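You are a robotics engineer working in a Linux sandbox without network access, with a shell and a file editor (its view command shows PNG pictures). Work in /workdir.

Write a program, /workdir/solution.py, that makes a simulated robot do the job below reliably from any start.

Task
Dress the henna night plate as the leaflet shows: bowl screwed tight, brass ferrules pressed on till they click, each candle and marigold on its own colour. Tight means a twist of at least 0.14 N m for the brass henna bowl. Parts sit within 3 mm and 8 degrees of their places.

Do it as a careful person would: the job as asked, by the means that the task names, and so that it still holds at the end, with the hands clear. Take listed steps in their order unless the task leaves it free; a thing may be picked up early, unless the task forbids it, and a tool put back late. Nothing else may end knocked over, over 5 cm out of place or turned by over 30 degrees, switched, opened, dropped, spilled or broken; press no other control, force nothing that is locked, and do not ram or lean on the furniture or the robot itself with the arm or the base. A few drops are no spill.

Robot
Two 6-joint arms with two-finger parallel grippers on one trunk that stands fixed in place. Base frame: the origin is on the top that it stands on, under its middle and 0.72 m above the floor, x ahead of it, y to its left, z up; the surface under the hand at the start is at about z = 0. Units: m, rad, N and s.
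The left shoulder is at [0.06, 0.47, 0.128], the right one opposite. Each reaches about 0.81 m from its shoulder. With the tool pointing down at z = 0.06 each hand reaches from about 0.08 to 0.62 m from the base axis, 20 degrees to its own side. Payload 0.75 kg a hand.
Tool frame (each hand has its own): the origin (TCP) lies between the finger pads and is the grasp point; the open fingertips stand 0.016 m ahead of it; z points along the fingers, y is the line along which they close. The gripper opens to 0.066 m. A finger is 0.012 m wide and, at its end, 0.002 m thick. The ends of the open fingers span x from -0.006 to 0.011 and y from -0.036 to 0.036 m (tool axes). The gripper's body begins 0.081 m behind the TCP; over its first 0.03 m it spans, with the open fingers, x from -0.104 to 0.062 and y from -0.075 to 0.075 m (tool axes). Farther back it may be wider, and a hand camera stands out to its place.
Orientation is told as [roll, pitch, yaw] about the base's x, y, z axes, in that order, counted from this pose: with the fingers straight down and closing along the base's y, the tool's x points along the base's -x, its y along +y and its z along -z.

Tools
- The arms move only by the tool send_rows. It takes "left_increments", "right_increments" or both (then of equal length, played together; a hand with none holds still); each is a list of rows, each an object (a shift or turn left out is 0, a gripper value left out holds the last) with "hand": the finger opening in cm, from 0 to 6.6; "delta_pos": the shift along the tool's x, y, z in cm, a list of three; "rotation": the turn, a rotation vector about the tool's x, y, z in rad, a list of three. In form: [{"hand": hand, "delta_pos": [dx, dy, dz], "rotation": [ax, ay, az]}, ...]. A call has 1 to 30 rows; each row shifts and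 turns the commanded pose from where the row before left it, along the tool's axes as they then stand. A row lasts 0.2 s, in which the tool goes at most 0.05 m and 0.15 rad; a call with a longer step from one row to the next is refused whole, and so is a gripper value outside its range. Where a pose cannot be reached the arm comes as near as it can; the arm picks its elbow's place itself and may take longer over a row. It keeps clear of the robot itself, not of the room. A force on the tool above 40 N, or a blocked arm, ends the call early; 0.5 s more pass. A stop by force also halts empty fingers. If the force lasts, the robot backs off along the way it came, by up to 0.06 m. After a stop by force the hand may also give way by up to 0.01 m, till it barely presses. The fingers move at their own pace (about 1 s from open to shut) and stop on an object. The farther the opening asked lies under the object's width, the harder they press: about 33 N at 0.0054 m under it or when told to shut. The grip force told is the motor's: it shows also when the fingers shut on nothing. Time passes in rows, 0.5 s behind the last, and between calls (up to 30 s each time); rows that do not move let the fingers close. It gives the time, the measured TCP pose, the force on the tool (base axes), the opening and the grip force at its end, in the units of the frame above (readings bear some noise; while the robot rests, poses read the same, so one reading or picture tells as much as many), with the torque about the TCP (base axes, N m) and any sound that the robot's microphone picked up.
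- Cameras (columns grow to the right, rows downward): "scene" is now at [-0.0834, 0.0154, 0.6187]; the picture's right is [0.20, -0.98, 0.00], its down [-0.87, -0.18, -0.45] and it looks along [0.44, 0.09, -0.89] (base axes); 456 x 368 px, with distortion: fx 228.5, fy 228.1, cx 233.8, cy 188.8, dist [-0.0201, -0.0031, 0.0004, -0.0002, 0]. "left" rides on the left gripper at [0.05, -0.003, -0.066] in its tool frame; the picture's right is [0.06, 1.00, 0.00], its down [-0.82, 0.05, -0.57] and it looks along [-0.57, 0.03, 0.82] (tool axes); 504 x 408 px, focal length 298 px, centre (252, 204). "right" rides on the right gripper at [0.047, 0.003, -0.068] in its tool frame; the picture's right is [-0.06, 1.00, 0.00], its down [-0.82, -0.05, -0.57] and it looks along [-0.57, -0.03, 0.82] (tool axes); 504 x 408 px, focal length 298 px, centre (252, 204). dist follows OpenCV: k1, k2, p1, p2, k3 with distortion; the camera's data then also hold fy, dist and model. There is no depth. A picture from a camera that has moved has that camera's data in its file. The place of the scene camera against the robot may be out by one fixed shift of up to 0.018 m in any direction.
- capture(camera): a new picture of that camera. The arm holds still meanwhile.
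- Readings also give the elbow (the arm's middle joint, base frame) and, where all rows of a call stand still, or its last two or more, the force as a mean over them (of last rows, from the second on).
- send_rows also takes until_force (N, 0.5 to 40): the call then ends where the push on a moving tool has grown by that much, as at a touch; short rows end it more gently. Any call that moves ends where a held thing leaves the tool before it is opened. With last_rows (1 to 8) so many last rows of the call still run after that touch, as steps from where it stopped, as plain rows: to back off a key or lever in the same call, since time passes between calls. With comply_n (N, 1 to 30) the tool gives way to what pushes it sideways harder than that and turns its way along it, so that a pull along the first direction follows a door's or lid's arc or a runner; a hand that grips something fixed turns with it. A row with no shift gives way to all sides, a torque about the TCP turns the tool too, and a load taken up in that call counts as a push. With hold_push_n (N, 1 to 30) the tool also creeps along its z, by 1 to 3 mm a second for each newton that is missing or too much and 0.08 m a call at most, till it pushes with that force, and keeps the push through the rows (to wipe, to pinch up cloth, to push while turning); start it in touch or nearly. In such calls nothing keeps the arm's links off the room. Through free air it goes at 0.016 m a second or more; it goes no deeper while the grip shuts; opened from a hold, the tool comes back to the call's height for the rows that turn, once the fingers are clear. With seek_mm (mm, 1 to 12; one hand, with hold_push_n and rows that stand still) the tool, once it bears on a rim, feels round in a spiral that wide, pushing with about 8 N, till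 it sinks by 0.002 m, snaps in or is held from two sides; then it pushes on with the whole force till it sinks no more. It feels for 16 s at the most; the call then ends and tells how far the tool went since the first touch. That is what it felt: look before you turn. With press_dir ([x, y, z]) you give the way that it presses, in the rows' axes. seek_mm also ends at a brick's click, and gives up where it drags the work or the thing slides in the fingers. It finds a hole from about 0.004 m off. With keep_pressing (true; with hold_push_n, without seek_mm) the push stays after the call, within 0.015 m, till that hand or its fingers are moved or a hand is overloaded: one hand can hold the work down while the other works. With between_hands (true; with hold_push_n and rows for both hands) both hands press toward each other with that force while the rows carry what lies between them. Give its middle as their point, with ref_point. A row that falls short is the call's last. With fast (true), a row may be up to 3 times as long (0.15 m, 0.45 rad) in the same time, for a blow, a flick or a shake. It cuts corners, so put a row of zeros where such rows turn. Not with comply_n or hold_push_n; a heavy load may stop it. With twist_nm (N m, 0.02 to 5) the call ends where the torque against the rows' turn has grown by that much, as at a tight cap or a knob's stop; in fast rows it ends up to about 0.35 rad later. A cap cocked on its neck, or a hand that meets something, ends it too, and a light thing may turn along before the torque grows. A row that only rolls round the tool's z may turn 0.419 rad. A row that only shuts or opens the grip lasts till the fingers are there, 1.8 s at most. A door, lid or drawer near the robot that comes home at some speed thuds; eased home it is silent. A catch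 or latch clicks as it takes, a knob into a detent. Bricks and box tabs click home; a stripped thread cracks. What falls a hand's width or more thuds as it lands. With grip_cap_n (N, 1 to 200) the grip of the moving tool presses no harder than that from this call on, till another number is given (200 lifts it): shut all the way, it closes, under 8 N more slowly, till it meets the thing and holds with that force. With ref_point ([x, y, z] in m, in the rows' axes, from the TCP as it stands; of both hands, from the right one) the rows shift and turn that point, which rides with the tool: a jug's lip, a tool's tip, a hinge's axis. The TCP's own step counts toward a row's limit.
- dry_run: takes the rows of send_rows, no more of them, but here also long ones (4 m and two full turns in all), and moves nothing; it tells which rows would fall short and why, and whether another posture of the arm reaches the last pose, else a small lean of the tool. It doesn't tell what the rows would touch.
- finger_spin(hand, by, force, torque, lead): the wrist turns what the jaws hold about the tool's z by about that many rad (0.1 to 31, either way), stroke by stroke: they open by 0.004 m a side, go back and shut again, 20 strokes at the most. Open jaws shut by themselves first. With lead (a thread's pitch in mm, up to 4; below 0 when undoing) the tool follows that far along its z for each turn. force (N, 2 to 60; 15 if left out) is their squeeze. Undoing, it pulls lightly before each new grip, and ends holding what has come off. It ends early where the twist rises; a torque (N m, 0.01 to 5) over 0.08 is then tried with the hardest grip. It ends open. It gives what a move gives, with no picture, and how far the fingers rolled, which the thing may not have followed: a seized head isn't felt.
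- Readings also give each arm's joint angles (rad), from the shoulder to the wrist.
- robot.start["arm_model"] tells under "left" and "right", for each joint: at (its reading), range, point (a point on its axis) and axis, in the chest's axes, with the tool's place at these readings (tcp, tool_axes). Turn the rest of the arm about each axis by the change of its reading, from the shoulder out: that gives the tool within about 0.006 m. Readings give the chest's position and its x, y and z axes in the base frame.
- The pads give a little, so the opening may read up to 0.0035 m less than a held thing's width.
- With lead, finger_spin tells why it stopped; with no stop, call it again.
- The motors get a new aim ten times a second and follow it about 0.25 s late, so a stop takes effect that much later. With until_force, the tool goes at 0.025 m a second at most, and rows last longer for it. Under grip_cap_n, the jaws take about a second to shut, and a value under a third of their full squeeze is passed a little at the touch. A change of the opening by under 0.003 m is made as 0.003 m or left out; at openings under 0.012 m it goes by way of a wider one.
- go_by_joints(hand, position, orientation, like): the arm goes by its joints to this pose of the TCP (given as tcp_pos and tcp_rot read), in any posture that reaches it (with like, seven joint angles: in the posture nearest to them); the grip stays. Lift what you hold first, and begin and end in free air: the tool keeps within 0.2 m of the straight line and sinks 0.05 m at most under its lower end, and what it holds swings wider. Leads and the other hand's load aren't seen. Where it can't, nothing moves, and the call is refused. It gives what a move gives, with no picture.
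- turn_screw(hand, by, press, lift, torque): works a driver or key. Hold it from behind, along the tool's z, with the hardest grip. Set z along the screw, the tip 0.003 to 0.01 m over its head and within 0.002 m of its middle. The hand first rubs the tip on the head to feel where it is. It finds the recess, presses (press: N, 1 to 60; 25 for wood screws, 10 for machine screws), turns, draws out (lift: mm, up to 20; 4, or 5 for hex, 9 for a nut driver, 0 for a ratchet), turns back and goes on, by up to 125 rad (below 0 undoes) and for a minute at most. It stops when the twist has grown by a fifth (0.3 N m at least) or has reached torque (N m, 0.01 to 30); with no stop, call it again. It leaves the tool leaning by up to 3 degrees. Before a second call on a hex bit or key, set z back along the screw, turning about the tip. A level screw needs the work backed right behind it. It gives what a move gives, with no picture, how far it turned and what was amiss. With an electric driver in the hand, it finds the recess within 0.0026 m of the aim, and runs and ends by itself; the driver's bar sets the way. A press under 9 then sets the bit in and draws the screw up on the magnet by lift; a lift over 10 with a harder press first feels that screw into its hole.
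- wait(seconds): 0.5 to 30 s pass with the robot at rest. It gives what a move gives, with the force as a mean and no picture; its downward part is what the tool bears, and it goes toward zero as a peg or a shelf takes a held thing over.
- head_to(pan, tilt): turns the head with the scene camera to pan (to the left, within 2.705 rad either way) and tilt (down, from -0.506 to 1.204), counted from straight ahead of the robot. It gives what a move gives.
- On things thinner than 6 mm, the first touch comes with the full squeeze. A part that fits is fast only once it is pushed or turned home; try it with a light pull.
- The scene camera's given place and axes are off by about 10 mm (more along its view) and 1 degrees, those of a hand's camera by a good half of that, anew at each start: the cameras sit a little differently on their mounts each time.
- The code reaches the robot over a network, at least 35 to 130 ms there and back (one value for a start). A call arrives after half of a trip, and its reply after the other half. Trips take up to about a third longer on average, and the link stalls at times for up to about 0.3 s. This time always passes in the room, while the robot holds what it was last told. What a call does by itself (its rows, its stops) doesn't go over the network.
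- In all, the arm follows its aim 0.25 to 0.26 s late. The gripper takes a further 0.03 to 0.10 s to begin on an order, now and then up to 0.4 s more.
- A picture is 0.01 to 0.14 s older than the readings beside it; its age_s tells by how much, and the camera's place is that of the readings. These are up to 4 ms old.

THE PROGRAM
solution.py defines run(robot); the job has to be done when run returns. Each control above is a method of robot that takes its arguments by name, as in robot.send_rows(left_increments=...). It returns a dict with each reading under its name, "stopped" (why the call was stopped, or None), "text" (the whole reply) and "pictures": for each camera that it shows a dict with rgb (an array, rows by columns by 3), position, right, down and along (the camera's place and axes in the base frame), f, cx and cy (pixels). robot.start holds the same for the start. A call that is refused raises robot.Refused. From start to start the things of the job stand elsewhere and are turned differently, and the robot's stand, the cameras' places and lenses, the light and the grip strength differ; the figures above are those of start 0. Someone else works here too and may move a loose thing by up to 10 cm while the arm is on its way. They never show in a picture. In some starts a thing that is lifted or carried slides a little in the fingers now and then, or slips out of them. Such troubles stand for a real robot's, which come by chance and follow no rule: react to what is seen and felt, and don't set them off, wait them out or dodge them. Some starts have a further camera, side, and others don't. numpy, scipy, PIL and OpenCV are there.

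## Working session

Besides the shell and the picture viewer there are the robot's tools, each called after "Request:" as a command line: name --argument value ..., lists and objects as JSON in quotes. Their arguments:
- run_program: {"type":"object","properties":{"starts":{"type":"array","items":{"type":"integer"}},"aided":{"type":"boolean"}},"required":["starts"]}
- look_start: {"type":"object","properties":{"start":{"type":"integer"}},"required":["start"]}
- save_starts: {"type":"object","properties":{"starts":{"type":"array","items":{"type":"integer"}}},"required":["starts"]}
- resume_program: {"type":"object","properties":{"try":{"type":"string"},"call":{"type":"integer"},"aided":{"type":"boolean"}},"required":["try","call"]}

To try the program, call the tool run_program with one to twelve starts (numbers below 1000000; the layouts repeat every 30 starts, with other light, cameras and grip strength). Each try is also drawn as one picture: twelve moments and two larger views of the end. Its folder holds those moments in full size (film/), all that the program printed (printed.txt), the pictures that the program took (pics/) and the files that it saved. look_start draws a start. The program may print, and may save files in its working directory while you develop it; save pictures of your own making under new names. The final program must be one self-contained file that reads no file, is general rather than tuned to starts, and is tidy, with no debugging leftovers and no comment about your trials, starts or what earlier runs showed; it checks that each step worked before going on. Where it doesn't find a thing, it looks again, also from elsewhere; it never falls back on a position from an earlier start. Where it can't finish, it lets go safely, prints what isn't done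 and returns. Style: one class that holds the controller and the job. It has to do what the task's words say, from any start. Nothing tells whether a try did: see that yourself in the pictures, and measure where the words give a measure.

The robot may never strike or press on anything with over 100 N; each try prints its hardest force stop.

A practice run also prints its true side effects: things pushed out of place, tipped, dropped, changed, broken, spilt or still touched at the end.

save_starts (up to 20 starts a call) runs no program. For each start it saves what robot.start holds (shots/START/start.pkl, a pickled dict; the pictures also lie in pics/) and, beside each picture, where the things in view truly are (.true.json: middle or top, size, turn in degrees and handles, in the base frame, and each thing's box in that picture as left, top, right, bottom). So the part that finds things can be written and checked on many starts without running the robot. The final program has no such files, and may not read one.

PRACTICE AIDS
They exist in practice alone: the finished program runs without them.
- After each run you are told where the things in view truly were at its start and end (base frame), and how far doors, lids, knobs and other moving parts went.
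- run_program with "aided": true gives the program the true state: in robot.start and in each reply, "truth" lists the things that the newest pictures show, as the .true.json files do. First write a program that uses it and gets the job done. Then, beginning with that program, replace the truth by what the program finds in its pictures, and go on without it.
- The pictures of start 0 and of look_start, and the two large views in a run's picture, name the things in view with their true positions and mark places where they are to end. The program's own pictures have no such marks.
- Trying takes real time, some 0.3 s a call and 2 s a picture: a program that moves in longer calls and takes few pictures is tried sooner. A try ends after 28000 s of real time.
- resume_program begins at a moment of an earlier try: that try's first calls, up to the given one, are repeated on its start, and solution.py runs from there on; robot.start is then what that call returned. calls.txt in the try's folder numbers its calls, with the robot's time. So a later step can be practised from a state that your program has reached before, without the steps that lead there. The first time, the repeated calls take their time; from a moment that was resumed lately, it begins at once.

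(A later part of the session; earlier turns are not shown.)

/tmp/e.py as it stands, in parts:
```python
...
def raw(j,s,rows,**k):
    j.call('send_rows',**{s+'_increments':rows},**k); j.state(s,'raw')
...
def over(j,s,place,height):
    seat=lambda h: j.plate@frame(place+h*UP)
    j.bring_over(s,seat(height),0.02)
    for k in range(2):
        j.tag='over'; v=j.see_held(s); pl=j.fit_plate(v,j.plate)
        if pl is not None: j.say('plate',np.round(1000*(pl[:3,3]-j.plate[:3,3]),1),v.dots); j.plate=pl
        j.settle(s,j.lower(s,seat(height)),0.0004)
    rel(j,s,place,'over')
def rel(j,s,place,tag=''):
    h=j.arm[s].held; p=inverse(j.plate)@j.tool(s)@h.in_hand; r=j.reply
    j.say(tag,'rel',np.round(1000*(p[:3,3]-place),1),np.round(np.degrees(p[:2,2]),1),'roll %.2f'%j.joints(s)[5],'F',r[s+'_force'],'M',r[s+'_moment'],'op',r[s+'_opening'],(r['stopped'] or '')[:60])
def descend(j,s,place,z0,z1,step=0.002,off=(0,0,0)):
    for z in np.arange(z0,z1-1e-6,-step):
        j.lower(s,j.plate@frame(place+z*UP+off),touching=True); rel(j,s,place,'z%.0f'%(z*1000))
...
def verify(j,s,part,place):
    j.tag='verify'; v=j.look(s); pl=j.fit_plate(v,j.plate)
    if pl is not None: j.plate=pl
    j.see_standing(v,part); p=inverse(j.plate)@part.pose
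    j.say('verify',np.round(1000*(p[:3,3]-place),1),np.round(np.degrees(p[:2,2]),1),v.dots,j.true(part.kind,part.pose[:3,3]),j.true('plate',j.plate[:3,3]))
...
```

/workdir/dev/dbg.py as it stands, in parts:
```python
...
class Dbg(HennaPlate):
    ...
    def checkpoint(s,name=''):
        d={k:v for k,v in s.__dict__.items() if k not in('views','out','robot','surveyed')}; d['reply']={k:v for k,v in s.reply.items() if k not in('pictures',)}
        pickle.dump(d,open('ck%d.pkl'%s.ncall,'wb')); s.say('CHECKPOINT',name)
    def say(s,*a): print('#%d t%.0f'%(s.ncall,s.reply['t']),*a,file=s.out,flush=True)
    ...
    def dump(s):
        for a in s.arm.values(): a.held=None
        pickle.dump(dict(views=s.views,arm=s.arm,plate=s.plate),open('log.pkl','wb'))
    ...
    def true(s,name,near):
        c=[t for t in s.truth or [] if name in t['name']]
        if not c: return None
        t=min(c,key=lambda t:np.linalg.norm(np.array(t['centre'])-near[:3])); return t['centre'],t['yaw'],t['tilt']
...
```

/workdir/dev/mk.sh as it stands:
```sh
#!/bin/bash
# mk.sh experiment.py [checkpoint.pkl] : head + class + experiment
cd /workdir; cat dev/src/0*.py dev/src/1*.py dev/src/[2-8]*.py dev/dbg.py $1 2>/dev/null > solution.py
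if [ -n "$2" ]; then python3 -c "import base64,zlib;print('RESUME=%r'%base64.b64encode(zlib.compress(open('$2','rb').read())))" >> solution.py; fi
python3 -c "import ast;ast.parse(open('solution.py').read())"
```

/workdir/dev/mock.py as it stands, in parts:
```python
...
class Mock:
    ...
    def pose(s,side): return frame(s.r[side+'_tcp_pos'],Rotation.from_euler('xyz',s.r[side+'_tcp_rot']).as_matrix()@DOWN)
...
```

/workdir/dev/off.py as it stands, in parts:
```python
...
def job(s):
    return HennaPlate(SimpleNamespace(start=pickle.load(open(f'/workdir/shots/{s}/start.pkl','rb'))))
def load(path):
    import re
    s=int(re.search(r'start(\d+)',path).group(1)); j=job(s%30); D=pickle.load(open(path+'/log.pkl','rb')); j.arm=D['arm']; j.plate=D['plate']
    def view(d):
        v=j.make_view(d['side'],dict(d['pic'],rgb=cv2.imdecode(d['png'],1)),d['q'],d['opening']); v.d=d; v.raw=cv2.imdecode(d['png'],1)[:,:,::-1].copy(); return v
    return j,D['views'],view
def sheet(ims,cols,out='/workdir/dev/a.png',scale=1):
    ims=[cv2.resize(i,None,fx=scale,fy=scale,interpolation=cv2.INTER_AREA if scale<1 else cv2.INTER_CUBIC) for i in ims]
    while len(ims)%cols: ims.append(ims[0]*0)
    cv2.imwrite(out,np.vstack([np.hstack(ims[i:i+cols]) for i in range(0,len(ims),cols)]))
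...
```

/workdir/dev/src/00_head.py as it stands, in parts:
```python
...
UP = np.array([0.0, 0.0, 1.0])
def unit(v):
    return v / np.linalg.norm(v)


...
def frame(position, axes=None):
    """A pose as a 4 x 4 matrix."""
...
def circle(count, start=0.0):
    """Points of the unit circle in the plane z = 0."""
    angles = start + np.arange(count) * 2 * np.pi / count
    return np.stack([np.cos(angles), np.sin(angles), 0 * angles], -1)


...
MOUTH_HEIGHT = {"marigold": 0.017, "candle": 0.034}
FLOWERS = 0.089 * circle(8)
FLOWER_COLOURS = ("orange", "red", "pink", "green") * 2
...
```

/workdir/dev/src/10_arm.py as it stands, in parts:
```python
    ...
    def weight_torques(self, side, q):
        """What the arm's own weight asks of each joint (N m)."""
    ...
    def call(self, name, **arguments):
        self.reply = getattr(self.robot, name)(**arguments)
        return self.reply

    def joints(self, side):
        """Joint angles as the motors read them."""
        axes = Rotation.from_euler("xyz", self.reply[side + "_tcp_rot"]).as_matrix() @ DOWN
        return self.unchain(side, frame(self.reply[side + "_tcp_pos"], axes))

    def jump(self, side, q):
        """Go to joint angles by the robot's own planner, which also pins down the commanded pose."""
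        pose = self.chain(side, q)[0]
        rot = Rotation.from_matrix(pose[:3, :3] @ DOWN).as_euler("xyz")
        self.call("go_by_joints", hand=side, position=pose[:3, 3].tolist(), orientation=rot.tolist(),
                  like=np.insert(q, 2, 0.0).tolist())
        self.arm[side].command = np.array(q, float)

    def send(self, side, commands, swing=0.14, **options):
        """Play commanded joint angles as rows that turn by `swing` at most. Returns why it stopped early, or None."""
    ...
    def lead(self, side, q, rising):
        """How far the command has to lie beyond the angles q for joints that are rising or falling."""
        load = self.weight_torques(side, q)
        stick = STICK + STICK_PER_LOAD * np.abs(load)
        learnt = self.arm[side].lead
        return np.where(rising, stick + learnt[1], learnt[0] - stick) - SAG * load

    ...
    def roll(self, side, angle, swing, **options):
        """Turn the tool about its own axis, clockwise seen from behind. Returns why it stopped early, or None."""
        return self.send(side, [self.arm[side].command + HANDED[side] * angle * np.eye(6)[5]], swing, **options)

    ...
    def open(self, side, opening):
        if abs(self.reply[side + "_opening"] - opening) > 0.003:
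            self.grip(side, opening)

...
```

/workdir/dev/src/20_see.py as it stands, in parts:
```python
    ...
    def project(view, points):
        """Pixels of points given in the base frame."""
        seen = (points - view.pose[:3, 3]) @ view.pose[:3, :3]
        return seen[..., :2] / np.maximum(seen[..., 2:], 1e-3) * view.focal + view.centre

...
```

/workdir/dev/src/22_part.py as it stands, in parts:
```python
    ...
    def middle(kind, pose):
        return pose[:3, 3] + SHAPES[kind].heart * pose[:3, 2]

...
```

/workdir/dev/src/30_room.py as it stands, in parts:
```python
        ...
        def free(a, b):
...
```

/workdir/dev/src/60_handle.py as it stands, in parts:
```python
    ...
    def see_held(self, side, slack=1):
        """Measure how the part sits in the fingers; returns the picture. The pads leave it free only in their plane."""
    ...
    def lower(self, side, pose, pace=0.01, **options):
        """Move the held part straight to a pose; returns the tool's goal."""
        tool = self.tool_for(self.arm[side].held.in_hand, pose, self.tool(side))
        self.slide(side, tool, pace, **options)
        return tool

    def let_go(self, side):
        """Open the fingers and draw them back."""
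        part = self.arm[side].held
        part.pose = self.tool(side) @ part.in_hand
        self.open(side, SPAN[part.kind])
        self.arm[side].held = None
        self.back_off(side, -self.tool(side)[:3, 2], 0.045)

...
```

View /workdir/dev/a.png

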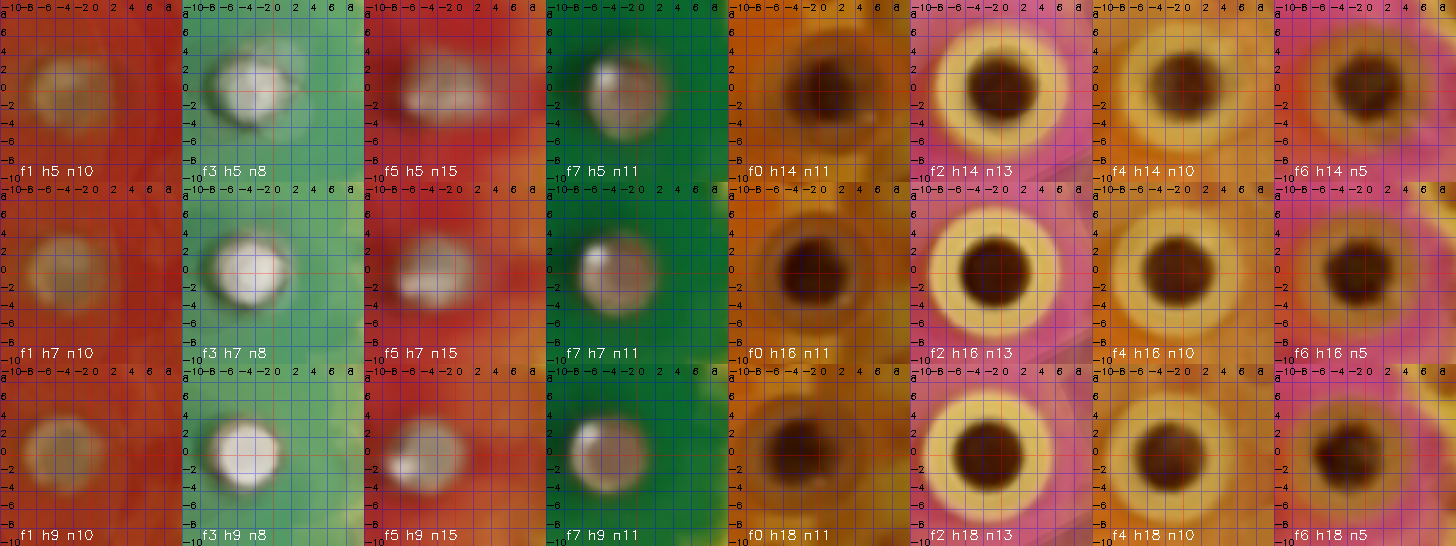

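```bash
cd /workdir && cat > /tmp/b.py <<'EOF'
exec(open('/workdir/dev/off.py').read())
vs=[SimpleNamespace(raw=a,free=b,pose=c,focal=d,centre=e) for a,b,c,d,e in pickle.load(open('/tmp/pv.pkl','rb'))]
j=job(1); cell=0.0001
def circle_fit(v,p,a,b,r):
    us=np.arange(-100,101)*cell
    im=cv2.remap(v.raw.astype(np.float32),j.project(v,p+us[:,None,None]*a+us[None,:,None]*b).astype(np.float32),None,cv2.INTER_CUBIC)
    im=np.log(cv2.GaussianBlur(im,(0,0),3).clip(0)+15); gx=cv2.Sobel(im,cv2.CV_32F,0,1); gy=cv2.Sobel(im,cv2.CV_32F,1,0)
    best=None; R=circle(48)
    for rr in r:
        pts=R[:,:2]*rr/cell; sc=np.zeros((61,61))
        for (x,y),n in zip(np.round(pts).astype(int),R):
            g=np.linalg.norm(gx*n[0]+gy*n[1],axis=2)[70+x:131+x,70+y:131+y]; sc+=np.sqrt(g)
        i,k=np.unravel_index(sc.argmax(),sc.shape)
        if best is None or sc.max()>best[0]: best=(sc.max(),p+(i-30)*cell*a+(k-30)*cell*b,rr)
    return best[1:]
for name,idx,h,r0,rs in (('stud',(1,3,5,7),0.009,0.086,np.arange(0.0032,0.0044,0.0002)),('socket',(0,2,4,6),0.017,0.0875,np.arange(0.003,0.0044,0.0002))):
    A=[];B=[];RR=[]
    for i in idx:
        a=unit(FLOWERS[i]); b=np.cross(UP,a); p=r0*a+h*UP
        for v in vs:
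            px=j.project(v,p)
            if not(25<px[0]<479 and 25<px[1]<383) or not v.free[int(px[1])-15:int(px[1])+15,int(px[0])-15:int(px[0])+15].all(): continue
            c,rr=circle_fit(v,p,a,b,rs); w=c-v.pose[:3,3]; w=w/w[2]; RR.append(rr)
            A+=[[1,0,-w@a],[0,1,-w@b]]; B+=[c@a-(w@a)*h,c@b-(w@b)*h]
    A=np.array(A);B=np.array(B); W=np.ones(len(B))
    for _ in range(5):
        x=np.linalg.lstsq(A*W[:,None],B*W,rcond=None)[0]; e=A@x-B; W=1/np.sqrt(1+(e/0.0004)**2)
    print(name,x*1000,'mad',np.median(abs(e))*1000,len(B)//2,np.median(RR))
EOF
python3 /tmp/b.py; python3 - <<'EOF'
exec(open('/workdir/dev/off.py').read())
ims=[]
for run,ns in (('014_start1',[102,104,109]),('014_start3',[102,104,107,123,125,129])):
    j,V,view=load('runs/'+run)
    for d in V:
        if d['n'] in ns:
            v=view(d); k,c,pose=min(d['parts'],key=lambda p:np.linalg.norm(j.project(v,j.middle(p[0],p[2]))-[252,120])+1000*(p[0]!='ferrule'))
            c=j.project(v,j.middle(k,pose)).astype(int); ims.append(cv2.resize(v.raw[max(c[1]-50,0):c[1]+50,c[0]-50:c[0]+50][::-1,::-1],(300,300),interpolation=cv2.INTER_CUBIC))
sheet(ims,5)
EOF
```

```text
stud [85.9257 -0.0075  8.8085] mad 0.1626285943304688 44 0.004200000000000001
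socket [88.023  -0.0039 16.6598] mad 0.10057246896833365 40 0.0036000000000000003
```

View /workdir/dev/a.png

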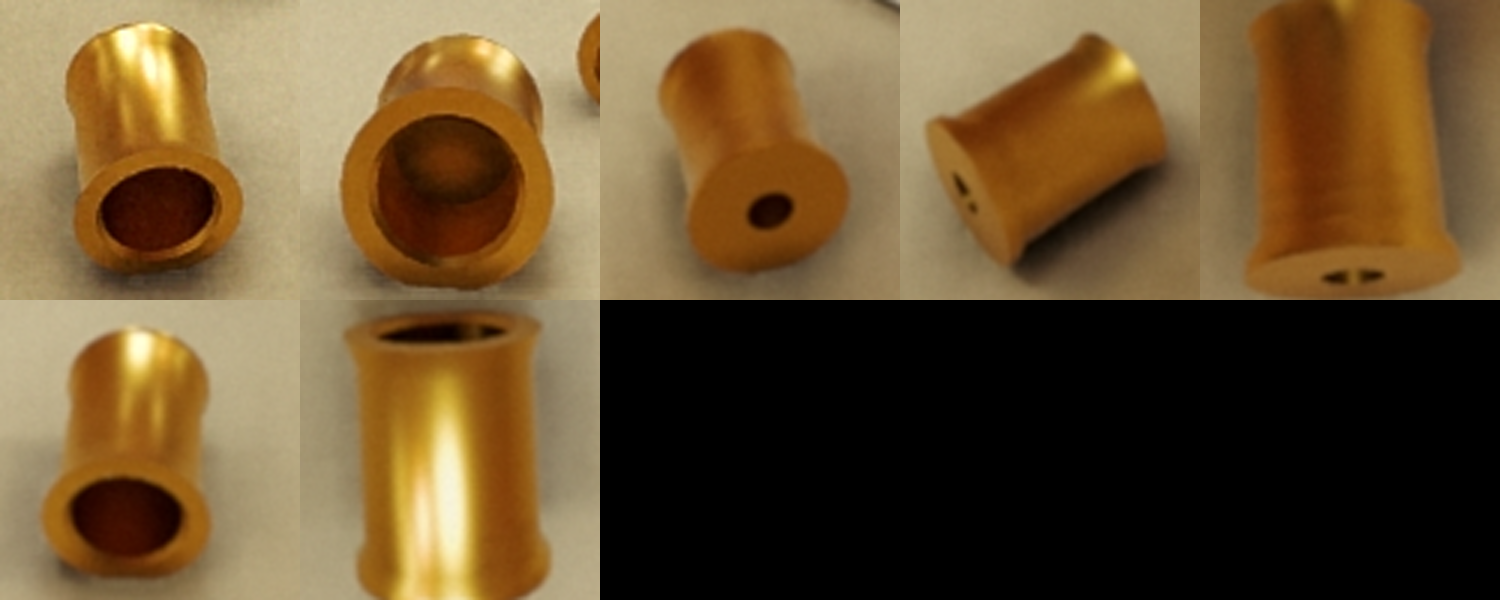

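```bash
cd /workdir && sed -i 's/^FLOWERS = 0.089 \* circle(8)/FLOWERS = np.array([[0.088], [0.086]] * 4) * circle(8)/' dev/src/00_head.py && sed -n '1,6p' dev/e9.py >> dev/x.py && sed -i '$ d' dev/x.py && tail -6 dev/x.py && cat > dev/e9.py <<'EOF'
@guarded
def run(j):
    s='left'; c=FLOWERS[1]; part=j.arm[s].held
    over(j,s,c,0.016); j.checkpoint('over')
    descend(j,s,c,0.014,-0.012); j.see_held(s); j.say(j.true('ferrule',part.pose[:3,3]))
    j.lower(s,j.plate@frame(c+0.001*UP),touching=True); rel(j,s,c)
    j.lower(s,j.plate@frame(c+0.003*UP),touching=True); rel(j,s,c)
    j.let_go(s); verify(j,s,part,c)
EOF
cat dev/x.py dev/e9.py > /tmp/e.py && dev/mk.sh /tmp/e.py runs/014_start1/ck136.pkl && echo ok
```

```text
    j.say(tag,'bowl',None if pl is None else np.round(1000*(inverse(pl)@pose)[:3,3],1),round(q,2),'in tool',np.round(1000*carry(inverse(v.tool)@pose,0.041*UP),1),'plate',None if pl is None else (np.round(1000*pl[:3,3],1).tolist(),round(float(np.degrees(np.arctan2(pl[1,0],pl[0,0]))),1),v.dots),j.true('bowl',j.plate[:3,3]),j.true('plate',j.plate[:3,3]))
def verify(j,s,part,place):
    j.tag='verify'; v=j.look(s); pl=j.fit_plate(v,j.plate)
    if pl is not None: j.plate=pl
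    j.see_standing(v,part); p=inverse(j.plate)@part.pose
    j.say('verify',np.round(1000*(p[:3,3]-place),1),np.round(np.degrees(p[:2,2]),1),v.dots,j.true(part.kind,part.pose[:3,3]),j.true('plate',j.plate[:3,3]))
ok
```

Request:
resume_program --try "014_start1" --call 136 --aided true

```text
start 1: the program ran to its end; ended at 290 s after 31 calls; force stops 0; side effects: none; picture: runs/019_start1/film.png
truly, at the start (base frame, m): henna night plate middle [0.33, 0.058, 0.011], turned -76.0 degrees; candle middle [0.385, -0.195, 0.039], turned 180.0 degrees; plastic marigold middle [0.024, 0.109, 0.018], turned -53.0 degrees; candle middle [0.445, -0.195, 0.039], turned 180.0 degrees; plastic marigold middle [0.104, 0.299, 0.018], turned 69.0 degrees; candle middle [0.385, -0.255, 0.039], turned 180.0 degrees; plastic marigold middle [0.118, 0.207, 0.018], turned -28.0 degrees; candle middle [0.445, -0.255, 0.039], turned 180.0 degrees; plastic marigold middle [0.486, 0.334, 0.018], turned 156.0 degrees; brass henna bowl middle [0.321, 0.372, 0.025], turned -98.0 degrees; candle ferrule middle [0.243, -0.21, 0.013], turned -83.0 degrees; candle ferrule middle [0.208, -0.281, 0.013], turned -150.0 degrees; candle ferrule middle [0.143, -0.074, 0.013], turned 41.0 degrees; candle ferrule middle [0.048, -0.101, 0.013], turned 27.0 degrees; leaflet middle [0.606, 0.051, 0.133], turned -91.0 degrees; lac bangle middle [0.32, -0.445, 0.006], turned -90.0 degrees
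truly, at the end (base frame, m): henna night plate middle [0.324, 0.064, 0.011], turned -77.0 degrees; candle middle [0.385, -0.195, 0.039], turned 180.0 degrees; plastic marigold middle [0.024, 0.109, 0.018], turned -53.0 degrees; candle middle [0.445, -0.195, 0.039], turned 180.0 degrees; plastic marigold middle [0.104, 0.299, 0.018], turned 69.0 degrees; candle middle [0.385, -0.255, 0.039], turned 180.0 degrees; plastic marigold middle [0.118, 0.207, 0.018], turned -28.0 degrees; candle middle [0.445, -0.255, 0.039], turned 180.0 degrees; brass henna bowl middle [0.131, 0.093, 0.025], turned -158.0 degrees; candle ferrule middle [0.243, -0.21, 0.013], turned -83.0 degrees; candle ferrule middle [0.208, -0.281, 0.013], turned -150.0 degrees; candle ferrule middle [0.259, 0.102, 0.025], turned 5.0 degrees; candle ferrule middle [0.048, -0.101, 0.013], turned 27.0 degrees; lac bangle middle [0.32, -0.445, 0.006], turned -90.0 degrees; lac bangle middle [0.225, -0.445, 0.006], turned -90.0 degrees; kara bangle middle [0.32, -0.54, 0.008], turned -90.0 degrees
```

```bash
cd /workdir && cut -c1-260 runs/019_start1/dbg.txt
```

```text
#138 t259 held ferrule [2.6 0.1 6.1] [-0.001  0.009 -1.   ] q 0.74 op 0.0253
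#138 t259 plate [0.1 0.  0.3] 32
#144 t264 held ferrule [2.4 0.2 6.3] [-0.008  0.006 -1.   ] q 0.70 op 0.0253
#144 t264 plate [-0.2  0.3 -0.1] 29
#147 t267 over rel [-0.2 -0.2 16.3] [0.1 0.1] roll 0.27 F [-2.4, 3.3, 0.6] M [0.08, 0.08, 0.04] op 0.0253 
#147 t267 CHECKPOINT over
#148 t268 z14 rel [ 0.8 -0.9 13.3] [0.1 0. ] roll 0.26 F [0.7, -1.0, 2.7] M [0.19, -0.01, -0.01] op 0.0253 
#149 t269 z12 rel [ 0.9  0.1 10.5] [-0.2 -0.1] roll 0.27 F [-1.2, 3.3, 0.1] M [0.13, 0.07, 0.03] op 0.0253 
#150 t270 z10 rel [-1.8 -0.6 10.5] [0.5 0.3] roll 0.28 F [-2.0, 3.6, 1.5] M [0.11, 0.18, 0.03] op 0.0253 
#151 t271 z8 rel [-1.6 -0.7 10.2] [0.3 0.1] roll 0.27 F [0.1, -0.8, 6.9] M [-0.18, -0.18, -0.04] op 0.0253 
#152 t272 z6 rel [-1.8 -0.8 10. ] [0.4 0.2] roll 0.27 F [0.0, -1.7, 12.5] M [0.21, 0.15, 0.04] op 0.0253 
#153 t273 z4 rel [-2.5 -1.4  9.2] [0.8 0.3] roll 0.27 F [0.8, -1.7, 14.8] M [0.2, 0.19, 0.02] op 0.0253 
#154 t274 z2 rel [-3.4 -1.9  8.5] [1.1 0.4] roll 0.27 F [-0.3, 3.4, 11.8] M [-0.01, -0.08, -0.07] op 0.0253 
#155 t276 z0 rel [-3.8 -2.   8. ] [1.2 0.4] roll 0.27 F [2.0, -0.5, 17.6] M [0.3, 0.07, -0.01] op 0.0253 
#156 t277 z-2 rel [-4.4 -2.4  7.2] [1.4 0.5] roll 0.28 F [0.6, 4.0, 15.8] M [0.06, 0.11, 0.03] op 0.0253 
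#157 t278 z-4 rel [-4.8 -2.9  6.2] [1.4 0.6] roll 0.28 F [0.9, 1.6, 17.7] M [0.26, 0.16, 0.03] op 0.0253 
#158 t280 z-6 rel [-5.7 -3.3  4.4] [1.6 0.7] roll 0.28 F [2.0, -0.8, 17.6] M [0.21, 0.27, 0.07] op 0.0253 
#159 t281 z-8 rel [-6.1 -3.4  3.4] [1.7 0.8] roll 0.28 F [1.6, 0.7, 19.4] M [0.25, 0.24, 0.06] op 0.0253 
#160 t283 z-10 rel [-6.3 -3.5  3.1] [1.8 0.8] roll 0.28 F [-2.1, 7.1, 21.0] M [-0.12, -0.16, -0.01] op 0.0253 
#161 t284 z-12 rel [-6.4 -3.5  3.1] [1.9 0.7] roll 0.27 F [-2.3, 8.2, 24.7] M [-0.02, -0.11, -0.04] op 0.0253 
#162 t284 held ferrule [0.9 0.1 6.8] [ 0.028  0.006 -1.   ] q 0.26 op 0.0253
#162 t284 ([0.264, 0.094, 0.025], 5.0, 37)
#163 t286  rel [-2.4 -3.1  2.7] [0.4 0.3] roll 0.26 F [-2.6, 4.5, 0.8] M [-0.16, -0.18, -0.09] op 0.0253 
#164 t287  rel [-0.1 -1.9  2.8] [-0.   0.1] roll 0.26 F [5.3, -9.1, -3.6] M [-0.09, -0.17, -0.05] op 0.0253 
#167 t290 standing ferrule [-2.7  2.7  6.6] [ 0.0607 -0.0714  0.9956] q 0.30 col 0.77 low 0.0126
#167 t290 verify [-3.7 -2.4 10. ] [-4.7 -2.4] 47 ([0.259, 0.102, 0.025], 5.0, 38) ([0.324, 0.064, 0.011], -77.0, 0)
```

```bash
cd /workdir && cat > dev/e9.py <<'EOF'
@guarded
def run(j):
    s='left'; c=FLOWERS[1]; part=j.arm[s].held; a=j.arm[s]
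    j.lower(s,j.plate@frame(c+0.05*UP)); q0=j.joints(s); L=[]
    j.say('load',j.weight_torques(s,q0)); base=q0+0.5*(j.lead(s,q0,np.ones(6,bool))+j.lead(s,q0,np.zeros(6,bool)))
    amp=np.array([0.012,0.03,0.02,0.016,0.02,0.016])
    def go(cs,tag):
        j.send(s,cs); L.append((tag,a.command-q0,j.joints(s)-q0))
    for x in np.r_[np.linspace(-1,1,25),np.linspace(1,-1,25)[1:]]: go([base+x*amp],'slow')
    for n in (1,2,4,8):
        for sg in (1,-1,1,-1): go([a.command+(base+sg*amp-a.command)*(i+1)/n for i in range(n)],'n%d'%n)
    for x in np.r_[np.linspace(-1,1,7),np.linspace(1,-1,7)[1:]]: go([base+x*amp],'mid')
    pickle.dump(L,open('fr.pkl','wb'))
EOF
cat dev/x.py dev/e9.py > /tmp/e.py && dev/mk.sh /tmp/e.py runs/019_start1/ck147.pkl && echo ok
```

```text
ok
```

Request:
resume_program --try "019_start1" --call 147

```text
start 1: the program ran to its end; ended at 345 s after 79 calls; force stops 0; side effects: henna ferrule is still touched; picture: runs/020_start1/film.png
truly, at the start (base frame, m): henna night plate middle [0.33, 0.058, 0.011], turned -76.0 degrees; candle middle [0.385, -0.195, 0.039], turned 180.0 degrees; plastic marigold middle [0.024, 0.109, 0.018], turned -53.0 degrees; candle middle [0.445, -0.195, 0.039], turned 180.0 degrees; plastic marigold middle [0.104, 0.299, 0.018], turned 69.0 degrees; candle middle [0.385, -0.255, 0.039], turned 180.0 degrees; plastic marigold middle [0.118, 0.207, 0.018], turned -28.0 degrees; candle middle [0.445, -0.255, 0.039], turned 180.0 degrees; plastic marigold middle [0.486, 0.334, 0.018], turned 156.0 degrees; brass henna bowl middle [0.321, 0.372, 0.025], turned -98.0 degrees; candle ferrule middle [0.243, -0.21, 0.013], turned -83.0 degrees; candle ferrule middle [0.208, -0.281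, 0.013], turned -150.0 degrees; candle ferrule middle [0.143, -0.074, 0.013], turned 41.0 degrees; candle ferrule middle [0.048, -0.101, 0.013], turned 27.0 degrees; leaflet middle [0.606, 0.051, 0.133], turned -91.0 degrees; lac bangle middle [0.32, -0.445, 0.006], turned -90.0 degrees
truly, at the end (base frame, m): henna night plate middle [0.33, 0.058, 0.011], turned -76.0 degrees; candle middle [0.385, -0.195, 0.039], turned 180.0 degrees; plastic marigold middle [0.024, 0.109, 0.018], turned -53.0 degrees; candle middle [0.445, -0.195, 0.039], turned 180.0 degrees; plastic marigold middle [0.104, 0.299, 0.018], turned 69.0 degrees; candle middle [0.385, -0.255, 0.039], turned 180.0 degrees; plastic marigold middle [0.118, 0.207, 0.018], turned -28.0 degrees; candle middle [0.445, -0.255, 0.039], turned 180.0 degrees; brass henna bowl middle [0.131, 0.093, 0.025], turned -158.0 degrees; candle ferrule middle [0.243, -0.21, 0.013], turned -83.0 degrees; candle ferrule middle [0.208, -0.281, 0.013], turned -150.0 degrees; candle ferrule middle [0.267, 0.098, 0.081], turned -5.0 degrees; candle ferrule middle [0.048, -0.101, 0.013], turned 27.0 degrees; lac bangle middle [0.32, -0.445, 0.006], turned -90.0 degrees; lac bangle middle [0.225, -0.445, 0.006], turned -90.0 degrees; kara bangle middle [0.32, -0.54, 0.008], turned -90.0 degrees
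```

```bash
cd /workdir && cut -c1-260 runs/020_start1/dbg.txt; python3 - <<'EOF'
import pickle,numpy as np
np.set_printoptions(precision=1,suppress=True,linewidth=200,formatter={'float':lambda x:'%6.1f'%x})
for t,c,q in pickle.load(open('/workdir/runs/020_start1/fr.pkl','rb')): print('%4s'%t,1000*q,1000*(c-q))
EOF
```

```text
#148 t269 load [ 0.      6.0583  3.2154  0.0394  0.0991 -0.0027]
slow [  -9.3  -18.6   -9.8  -18.3  -17.1   -9.8] [   1.3  -27.1  -18.3   -1.4   -2.9   -1.2]
slow [  -9.1  -18.1   -9.8  -19.4  -21.6  -10.0] [   2.1  -25.1  -16.7    1.0    3.2    0.4]
slow [  -9.3  -17.9  -11.2  -16.7  -18.9  -11.4] [   3.3  -22.7  -13.6   -0.3    2.2    3.1]
slow [  -8.9  -18.4  -10.9  -17.4  -13.4  -10.8] [   3.9  -19.8  -12.2    1.7   -1.7    3.8]
slow [  -8.9  -18.4  -10.9  -17.4  -13.4  -10.8] [   4.9  -17.3  -10.5    3.1   -0.0    5.2]
slow [  -7.6  -18.3  -10.3  -17.5  -14.0   -9.5] [   4.6  -14.8   -9.5    4.4    2.3    5.2]
slow [  -7.5  -18.8  -11.2  -12.6  -10.6   -4.5] [   5.5  -11.9   -6.9    0.9    0.5    1.5]
slow [  -7.4  -18.3  -11.9  -12.3   -9.3   -3.5] [   6.4   -9.8   -4.6    1.9    0.9    1.8]
slow [  -6.3  -18.8  -10.9  -13.1   -8.7   -3.1] [   6.3   -6.9   -3.9    4.0    1.9    2.7]
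slow [  -5.4  -18.6   -7.2  -11.0   -8.8   -3.0] [   6.4   -4.6   -5.9    3.3    3.8    4.0]
slow [  -2.9  -19.2   -5.9  -10.5   -7.5   -0.7] [   4.9   -1.4   -5.5    4.1    4.1    3.1]
slow [  -2.1  -14.0   -4.2   -4.0   -3.6   -1.4] [   5.0   -4.2   -5.5   -1.0    1.9    5.1]
slow [  -2.1   -9.5   -4.1   -3.6    1.0   -1.7] [   6.1   -6.1   -4.0   -0.1   -1.1    6.7]
slow [  -0.8   -8.8   -3.7   -5.4    1.4    0.3] [   5.8   -4.3   -2.8    3.0    0.2    6.1]
slow [  -0.1   -5.0   -3.4   -3.3    0.9    0.2] [   6.0   -5.7   -1.4    2.2    2.4    7.5]
slow [   1.8   -4.3    2.7   -4.4    1.8    2.4] [   5.2   -3.8   -5.8    4.7    3.2    6.6]
slow [   4.0   -2.2    3.2   -3.7    4.5   13.3] [   4.0   -3.4   -4.6    5.3    2.1   -3.0]
slow [   4.5    2.9    3.6    2.5   11.9   13.2] [   4.4   -6.1   -3.4    0.4   -3.6   -1.6]
slow [   4.1    2.8    5.2    4.3    9.7    6.2] [   5.8   -3.4   -3.3   -0.0    0.2    6.8]
slow [   6.8    6.9    9.0    2.3    9.7   10.5] [   4.2   -5.1   -5.4    3.3    1.9    3.8]
slow [   5.4    6.7   11.5    4.9    8.7    7.2] [   6.6   -2.4   -6.3    2.1    4.5    8.5]
slow [   8.5   11.6   11.3    4.4   12.6   12.3] [   4.5   -4.8   -4.4    3.9    2.3    4.7]
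slow [   8.8   12.1   10.5    5.6   13.6   11.1] [   5.2   -2.8   -2.0    4.0    3.0    7.2]
slow [   9.1   17.2   12.0   11.7   18.1   15.9] [   5.9   -5.3   -1.8   -0.8    0.2    3.8]
slow [  10.7   20.7   10.8   11.3   21.1   17.6] [   5.3   -6.4    1.1    1.0   -1.1    3.4]
slow [  10.8   21.2   12.0   11.6   20.4   17.5] [   4.2   -9.4   -1.7   -0.6   -2.1    2.2]
slow [  10.4   21.0   12.0   11.5   20.6   17.2] [   3.5  -11.6   -3.5   -1.9   -4.0    1.1]
slow [  10.2   21.3   11.4   11.2   19.9   17.1] [   2.8  -14.5   -4.5   -2.9   -5.0   -0.1]
slow [   9.7   21.6   11.0   11.2   20.1   16.7] [   2.2  -17.2   -5.7   -4.2   -6.8   -1.0]
slow [   9.3   21.0   11.6    6.0   12.8    9.4] [   1.7  -19.1   -8.0   -0.4   -1.2    5.0]
slow [   7.2   21.8    9.8    7.7   12.2    6.7] [   2.8  -22.5   -7.9   -3.4   -2.3    6.4]
slow [   7.5   21.9    9.6    4.9   10.9    6.0] [   1.5  -25.1   -9.4   -1.9   -2.7    5.7]
slow [   4.9   21.5    8.0    4.8    5.6    3.7] [   3.1  -27.2   -9.5   -3.2    1.0    6.7]
slow [   4.4   21.2    7.5    4.8    6.5    3.1] [   2.6  -29.3  -10.6   -4.5   -1.5    5.9]
slow [   3.8   18.2    7.8    5.4    3.8    2.4] [   2.2  -28.9  -12.5   -6.5   -0.5    5.2]
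slow [   4.2   13.8    7.4   -2.0   -1.0    2.8] [   0.8  -26.9  -13.9   -0.4    2.6    3.5]
slow [   4.4   13.6    7.7   -2.0   -1.1    3.0] [  -0.4  -29.3  -15.8   -1.7    1.0    2.0]
slow [   1.0   13.0    3.4   -0.9    0.3   -0.8] [   2.0  -31.2  -13.2   -4.2   -2.0    4.5]
slow [  -0.7   11.9   -1.6   -0.5    0.1   -4.6] [   2.7  -32.5   -9.8   -5.8   -3.5    6.9]
slow [  -1.4    7.1   -0.5   -5.4   -1.3   -5.3] [   2.3  -30.2  -12.6   -2.3   -3.7    6.3]
slow [  -5.1    2.4   -2.5   -5.0   -5.1   -9.1] [   5.1  -28.0  -12.2   -4.0   -1.6    8.8]
slow [  -5.0    2.6   -2.9   -5.0   -4.9   -9.0] [   4.0  -30.8  -13.5   -5.3   -3.5    7.3]
slow [  -5.1    2.2   -8.3  -11.4   -5.8   -7.6] [   3.1  -32.8   -9.8   -0.3   -4.3    4.6]
slow [  -5.2    0.5   -8.3  -12.2   -7.1   -8.3] [   2.1  -33.6  -11.5   -0.8   -4.6    4.0]
slow [  -5.7   -8.0  -11.0  -12.8  -14.4   -9.4] [   1.7  -27.7  -10.5   -1.6    1.0    3.8]
slow [  -5.7   -7.4  -12.2  -12.8  -13.8   -9.4] [   0.7  -30.7  -10.9   -2.9   -1.3    2.4]
slow [  -8.4   -8.0  -14.1  -13.0  -12.3  -12.1] [   2.4  -32.6  -10.6   -4.0   -4.4    3.8]
slow [  -8.7  -16.3  -14.3  -16.1  -19.7  -13.0] [   1.7  -26.9  -12.1   -2.3    1.3    3.4]
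slow [  -8.9  -16.9  -14.8  -15.9  -21.8  -13.3] [   0.9  -28.7  -13.3   -3.8    1.7    2.3]
  n1 [  10.9   16.5   15.6    9.3   13.8   19.8] [   5.0   -2.1   -3.7    3.0    6.1    1.3]
  n1 [ -11.0  -19.7  -12.1  -13.0  -14.9  -11.6] [   2.9  -25.9  -15.9   -6.7   -5.1    0.7]
  n1 [   6.3   15.0    9.1   11.4   23.1   11.2] [   9.7   -0.7    2.8    0.9   -3.2    9.8]
  n1 [ -10.7  -14.8  -18.6  -12.7   -8.3  -11.7] [   2.7  -30.9   -9.5   -7.0  -11.7    0.7]
  n2 [   9.9   14.9   15.4    8.4   13.7   16.1] [   6.0   -0.6   -3.5    3.9    6.3    4.9]
  n2 [ -11.0  -16.3  -12.2  -16.0  -16.5   -8.5] [   3.0  -29.3  -15.9   -3.7   -3.6   -2.5]
  n2 [  10.8   18.2    9.7    9.4   19.0   17.5] [   5.1   -3.9    2.2    2.9    0.9    3.5]
  n2 [ -10.1  -18.1   -8.9  -14.3  -16.4  -12.1] [   2.0  -27.6  -19.2   -5.4   -3.6    1.2]
  n4 [  10.3   12.8   20.2    6.5   11.6   19.2] [   5.7    1.6   -8.3    5.8    8.3    1.8]
  n4 [ -13.0  -16.4   -6.8  -11.3  -22.1  -19.2] [   5.0  -29.3  -21.3   -8.4    2.1    8.2]
  n4 [  10.5   15.1   10.4    6.9   20.1   20.2] [   5.4   -0.8    1.5    5.4   -0.1    0.9]
  n4 [  -9.5  -17.3   -6.8  -13.3  -23.8  -14.8] [   1.5  -28.4  -21.3   -6.4    3.7    3.8]
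  n8 [   9.7   14.9   17.6   10.8   11.0   20.0] [   6.3   -0.5   -5.7    1.5    9.0    1.0]
  n8 [  -7.3  -13.2  -15.8  -18.2  -16.7  -12.8] [  -0.7  -32.5  -12.3   -1.5   -3.4    1.9]
  n8 [  10.4   15.6   17.8    8.7   12.5   12.4] [   5.6   -1.2   -5.9    3.6    7.4    8.6]
  n8 [ -10.4  -16.4  -18.4  -14.4  -17.9  -15.4] [   2.4  -29.2   -9.7   -5.3   -2.1    4.5]
 mid [ -10.8  -19.2  -17.4  -14.7  -21.3  -15.7] [   2.7  -26.5  -10.7   -5.0    1.2    4.7]
 mid [ -10.8  -19.0  -13.2  -14.2  -18.4   -6.9] [   6.7  -16.7   -8.2   -0.2    5.0    1.2]
 mid [  -6.8  -19.0  -12.8   -8.9   -7.6   -5.3] [   6.8   -6.7   -2.0   -0.2    0.9    5.0]
 mid [  -1.7  -12.8   -5.9   -5.8   -1.6   -3.4] [   5.6   -2.8   -2.1    2.1    1.5    8.4]
 mid [   4.1   -2.6    1.1   -3.2    1.5    8.3] [   3.9   -3.1   -2.5    4.9    5.1    2.0]
 mid [   4.5    9.1    3.3    6.6   12.1   11.6] [   7.5   -4.8    1.9    0.3    1.2    4.1]
 mid [  11.7   17.1   15.2    7.8   16.1   20.0] [   4.3   -2.7   -3.3    4.5    3.8    1.0]
 mid [  10.9   17.6   15.9    9.8   14.4   18.5] [   1.1  -13.2  -10.7   -2.8   -1.1   -2.8]
 mid [   6.0   17.6   15.9    6.7    7.5    6.0] [   1.9  -23.3  -17.3   -5.1   -0.9    4.4]
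 mid [   2.1   11.0   10.7   -3.5    0.9    3.2] [   1.9  -26.7  -18.8   -0.2   -1.0    1.8]
 mid [  -2.4    4.0    0.5   -4.7   -1.4   -0.6] [   2.4  -29.7  -15.3   -4.3   -5.4    0.3]
 mid [  -3.8   -5.5   -4.7  -12.0  -11.9   -2.8] [  -0.2  -30.2  -16.7   -2.4   -1.5   -2.8]
 mid [  -7.6  -15.5  -11.3  -14.1  -19.8  -12.7] [  -0.4  -30.2  -16.8   -5.6   -0.3    1.7]
```

```bash
cd /workdir && cat > dev/e9.py <<'EOF'
@guarded
def run(j):
    s='left'; c=FLOWERS[1]; part=j.arm[s].held; a=j.arm[s]
    j.lower(s,j.plate@frame(c+0.05*UP)); q0=j.joints(s); L=[]
    base=q0+0.5*(j.lead(s,q0,np.ones(6,bool))+j.lead(s,q0,np.zeros(6,bool)))
    amp=np.array([0.012,0.03,0.02,0.016,0.02,0.016])
    def rec(tag): L.append((tag,a.command-q0,j.joints(s)-q0,np.delete(j.reply[s+'_joint angles'],2)-q0,j.reply[s+'_tcp_pos'],j.reply[s+'_force']))
    def go(cs,tag): j.send(s,cs); rec(tag)
    for k in range(5): go([a.command],'zero')
    for k in range(3): j.call('wait',seconds=1); rec('wait')
    for k in range(6):
        go([base-amp,base-amp,base+amp],'same')
    for k in range(6):
        go([base-amp,base-amp,base+amp]+[base+amp]*4,'rest')
    for k in range(6):
        j.jump(s,base-amp); j.jump(s,base+amp); rec('jump')
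    for k in range(8):
        j.jump(s,base+amp*(1+0.07*k)); rec('jstep')
    for k in range(8):
        j.roll(s,0.01,0.1); rec('roll')
    pickle.dump(L,open('fr.pkl','wb'))
EOF
cat dev/x.py dev/e9.py > /tmp/e.py && dev/mk.sh /tmp/e.py runs/019_start1/ck147.pkl && echo ok
```

```text
ok
```

Request:
resume_program --try "019_start1" --call 147

```text
start 1: the program ran to its end; ended at 327 s after 49 calls; force stops 0; side effects: henna ferrule is still touched; picture: runs/021_start1/film.png
truly, at the start (base frame, m): henna night plate middle [0.33, 0.058, 0.011], turned -76.0 degrees; candle middle [0.385, -0.195, 0.039], turned 180.0 degrees; plastic marigold middle [0.024, 0.109, 0.018], turned -53.0 degrees; candle middle [0.445, -0.195, 0.039], turned 180.0 degrees; plastic marigold middle [0.104, 0.299, 0.018], turned 69.0 degrees; candle middle [0.385, -0.255, 0.039], turned 180.0 degrees; plastic marigold middle [0.118, 0.207, 0.018], turned -28.0 degrees; candle middle [0.445, -0.255, 0.039], turned 180.0 degrees; plastic marigold middle [0.486, 0.334, 0.018], turned 156.0 degrees; brass henna bowl middle [0.321, 0.372, 0.025], turned -98.0 degrees; candle ferrule middle [0.243, -0.21, 0.013], turned -83.0 degrees; candle ferrule middle [0.208, -0.281, 0.013], turned -150.0 degrees; candle ferrule middle [0.143, -0.074, 0.013], turned 41.0 degrees; candle ferrule middle [0.048, -0.101, 0.013], turned 27.0 degrees; leaflet middle [0.606, 0.051, 0.133], turned -91.0 degrees; lac bangle middle [0.32, -0.445, 0.006], turned -90.0 degrees
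truly, at the end (base frame, m): henna night plate middle [0.33, 0.058, 0.011], turned -76.0 degrees; candle middle [0.385, -0.195, 0.039], turned 180.0 degrees; plastic marigold middle [0.024, 0.109, 0.018], turned -53.0 degrees; candle middle [0.445, -0.195, 0.039], turned 180.0 degrees; plastic marigold middle [0.104, 0.299, 0.018], turned 69.0 degrees; candle middle [0.385, -0.255, 0.039], turned 180.0 degrees; plastic marigold middle [0.118, 0.207, 0.018], turned -28.0 degrees; candle middle [0.445, -0.255, 0.039], turned 180.0 degrees; brass henna bowl middle [0.131, 0.093, 0.025], turned -158.0 degrees; candle ferrule middle [0.243, -0.21, 0.013], turned -83.0 degrees; candle ferrule middle [0.208, -0.281, 0.013], turned -150.0 degrees; candle ferrule middle [0.238, 0.112, 0.049], turned -8.0 degrees; candle ferrule middle [0.048, -0.101, 0.013], turned 27.0 degrees; lac bangle middle [0.32, -0.445, 0.006], turned -90.0 degrees; lac bangle middle [0.225, -0.445, 0.006], turned -90.0 degrees; kara bangle middle [0.32, -0.54, 0.008], turned -90.0 degrees
```

```bash
cd /workdir && cut -c1-260 runs/021_start1/dbg.txt | head; python3 - <<'EOF'
import pickle,numpy as np
np.set_printoptions(precision=1,suppress=True,linewidth=200,formatter={'float':lambda x:'%5.1f'%x})
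for t,c,q,qq,p,f in pickle.load(open('/workdir/runs/021_start1/fr.pkl','rb')): print('%5s'%t,1000*q,np.round(1000*(qq-q)).astype(int),1000*np.array(p),f)
EOF
```

```text
 zero [  0.0   0.0   0.0   0.0   0.0   0.0] [ 1  1 -1  0  1 -1] [262.9 107.5  78.3] [0.3, -0.9, -5.5]
 zero [  0.0   0.0   0.0   0.0   0.0   0.0] [ 1  1 -1  0  1 -1] [262.9 107.5  78.3] [0.0, -1.9, -5.3]
 zero [  0.0   0.0   0.0   0.0   0.0   0.0] [ 1  1 -1  0  1 -1] [262.9 107.5  78.3] [0.3, -1.5, -4.6]
 zero [  0.0   0.0   0.0   0.0   0.0   0.0] [ 1  1 -1  0  1 -1] [262.9 107.5  78.3] [-0.8, -1.5, -5.7]
 zero [  0.0   0.0   0.0   0.0   0.0   0.0] [ 1  1 -1  0  1 -1] [262.9 107.5  78.3] [0.2, -1.0, -5.3]
 wait [  0.0   0.0   0.0   0.0   0.0   0.0] [ 1  1 -1  0  1 -1] [262.9 107.5  78.3] [0.3, -1.2, -4.9]
 wait [  0.0   0.0   0.0   0.0   0.0   0.0] [ 1  1 -1  0  1 -1] [262.9 107.5  78.3] [0.2, -1.4, -5.4]
 wait [  0.0   0.0   0.0   0.0   0.0   0.0] [ 1  1 -1  0  1 -1] [262.9 107.5  78.3] [1.7, -0.8, -5.7]
 same [ 10.6  16.3  11.4  11.2  18.5  13.7] [-1  1  0  1  0 -1] [253.3 111.7  68.7] [0.3, -0.9, 2.3]
 same [ 11.2  16.1  11.1   6.9  19.2  15.8] [ 0 -1  1  0  0 -2] [253.8 112.0  68.9] [1.2, -0.2, 1.1]
 same [ 11.1  16.8  11.9   7.2  17.8  19.6] [-1  1  0  2  1 -2] [253.8 112.0  68.4] [0.3, -0.1, 2.9]
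 same [ 13.5  14.9  14.7   6.6  15.0  20.3] [-1  1  0  1  0 -2] [252.9 111.8  68.4] [0.2, 0.0, 1.3]
 same [  9.1  13.2  25.4  11.1   6.7  16.3] [ 1 -1  0 -1 -1 -1] [252.9 113.8  66.2] [-1.0, 0.6, 0.6]
 same [ 10.6  17.5  16.6  11.1  11.3  15.7] [ 0  2  0 -1  1  0] [253.2 112.0  66.8] [0.4, -0.4, 1.8]
 rest [ 12.6  13.3  20.7   9.2  15.1  20.4] [ 0  1 -1  0  2 -2] [251.9 113.4  67.5] [0.4, 0.1, 3.1]
 rest [  7.5  22.2  13.0  11.4  19.3  12.3] [0 0 2 1 0 0] [253.9 113.2  65.9] [0.3, -0.9, 2.1]
 rest [ 13.3  13.1  22.0   9.1  10.9  17.2] [ 0  1  2  1 -1 -2] [251.9 112.9  67.2] [1.1, 0.2, 1.5]
 rest [  8.8  16.9  13.7  10.2  20.0  12.2] [-1  1 -1  0  0  0] [253.6 113.1  67.9] [-0.1, 0.9, 1.7]
 rest [ 11.0  14.6  18.6   9.9  15.5  16.5] [ 0  1  0  0  1 -1] [252.6 113.2  67.5] [0.1, -1.0, 2.5]
 rest [ 10.8  17.8  16.9   9.2  18.5  18.4] [-1  0  0  1 -2 -3] [252.7 113.5  66.7] [0.2, 1.9, 1.3]
 jump [ 16.3  18.5  11.1   4.2  17.7  21.9] [ 1  1  1 -1 -1  1] [252.5 111.1  67.9] [0.6, -1.8, 1.9]
 jump [ 14.0  16.8  12.7   7.0  12.8  19.8] [ 1  1  0 -2  0  1] [253.1 110.8  68.1] [0.1, 0.1, 1.6]
 jump [ 17.0  17.4  12.8   3.7  15.3  24.9] [ 0  0  0  2  1 -2] [252.3 111.0  67.9] [0.6, 0.1, 1.1]
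 jump [ 15.3  16.4  13.4   6.7  14.7  22.1] [ 0  1 -1  1  0 -2] [252.4 111.1  68.1] [0.2, 0.4, 2.9]
 jump [ 15.7  15.7  15.6   8.0  10.9  20.1] [-1  0 -1 -1  1 -2] [252.1 110.8  67.8] [-0.4, -0.1, 1.6]
 jump [ 15.1  15.1  15.7   5.9  11.8  19.2] [ 0  0 -3  1  1 -2] [252.6 111.3  68.0] [0.0, -0.3, 1.8]
jstep [ 14.7  15.9  15.3   6.5  13.3  19.6] [ 0  2 -1  1  1 -2] [252.5 111.5  67.8] [-0.2, -0.6, 1.5]
jstep [ 14.4  21.4  16.0  13.4  14.7  18.5] [ 0  0  1 -1  0  0] [251.1 111.7  65.4] [-0.2, -1.0, 1.0]
jstep [ 15.1  21.9  19.2  12.0  16.6  20.6] [ 0  1  0  0  2 -2] [250.4 113.0  64.4] [1.0, -0.6, 1.4]
jstep [ 16.6  23.5  20.9  11.7  18.8  23.1] [ 0  1  1  1  0 -3] [249.4 113.7  63.4] [0.7, -1.1, 2.3]
jstep [ 18.4  26.4  21.2  11.9  22.8  24.7] [-1  0  1  0 -1 -2] [248.2 114.3  62.2] [-0.2, 1.2, 1.3]
jstep [ 18.0  31.6  21.6  17.6  27.2  24.9] [0 2 0 0 0 0] [246.8 115.1  60.1] [-1.2, 2.1, 1.2]
jstep [ 18.8  31.5  26.4  17.0  23.8  25.9] [-1  2 -1  0  2 -1] [246.2 115.8  58.9] [-0.1, 0.4, 1.7]
jstep [ 19.6  34.2  26.7  18.2  27.7  26.0] [ 0  1  0 -1  1  0] [245.2 116.5  57.8] [-1.7, 1.3, 0.7]
 roll [ 19.6  35.6  26.4  19.0  30.5  22.6] [ 0  0  0 -2  0  0] [244.8 116.9  57.4] [-0.7, 0.7, 0.4]
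 roll [ 20.1  35.5  28.0  18.1  31.9   8.5] [ 0  1 -1 -1  2  0] [244.4 117.6  57.1] [-2.2, 4.7, 1.1]
 roll [ 19.9  36.7  26.4  20.7  32.4   1.4] [ 0  0  0  1 -1 -2] [244.2 117.1  57.0] [0.3, -0.1, 1.7]
 roll [ 20.2  37.2  25.4  21.4  30.4  -5.5] [ 0 -1  1  1 -2 -2] [244.3 116.4  57.0] [0.4, 0.5, 1.5]
 roll [ 20.1  38.0  26.4  18.4  32.1 -18.5] [ 0  1  0  1  0 -3] [244.5 117.3  56.5] [-3.1, 4.1, 0.8]
 roll [ 19.9  38.7  25.3  22.1  33.4 -27.1] [ 0  0  1  0 -2 -1] [244.0 117.0  56.5] [-1.4, 1.7, -0.5]
 roll [ 20.6  37.8  26.5  22.2  29.9 -37.2] [ 1  1  0 -1 -1  1] [243.9 116.5  56.5] [1.7, -2.4, 1.1]
 roll [ 20.9  38.6  26.9  21.4  31.5 -48.7] [ 1  2  0  0  0 -1] [243.7 117.0  56.1] [-1.7, 4.3, 0.1]
```

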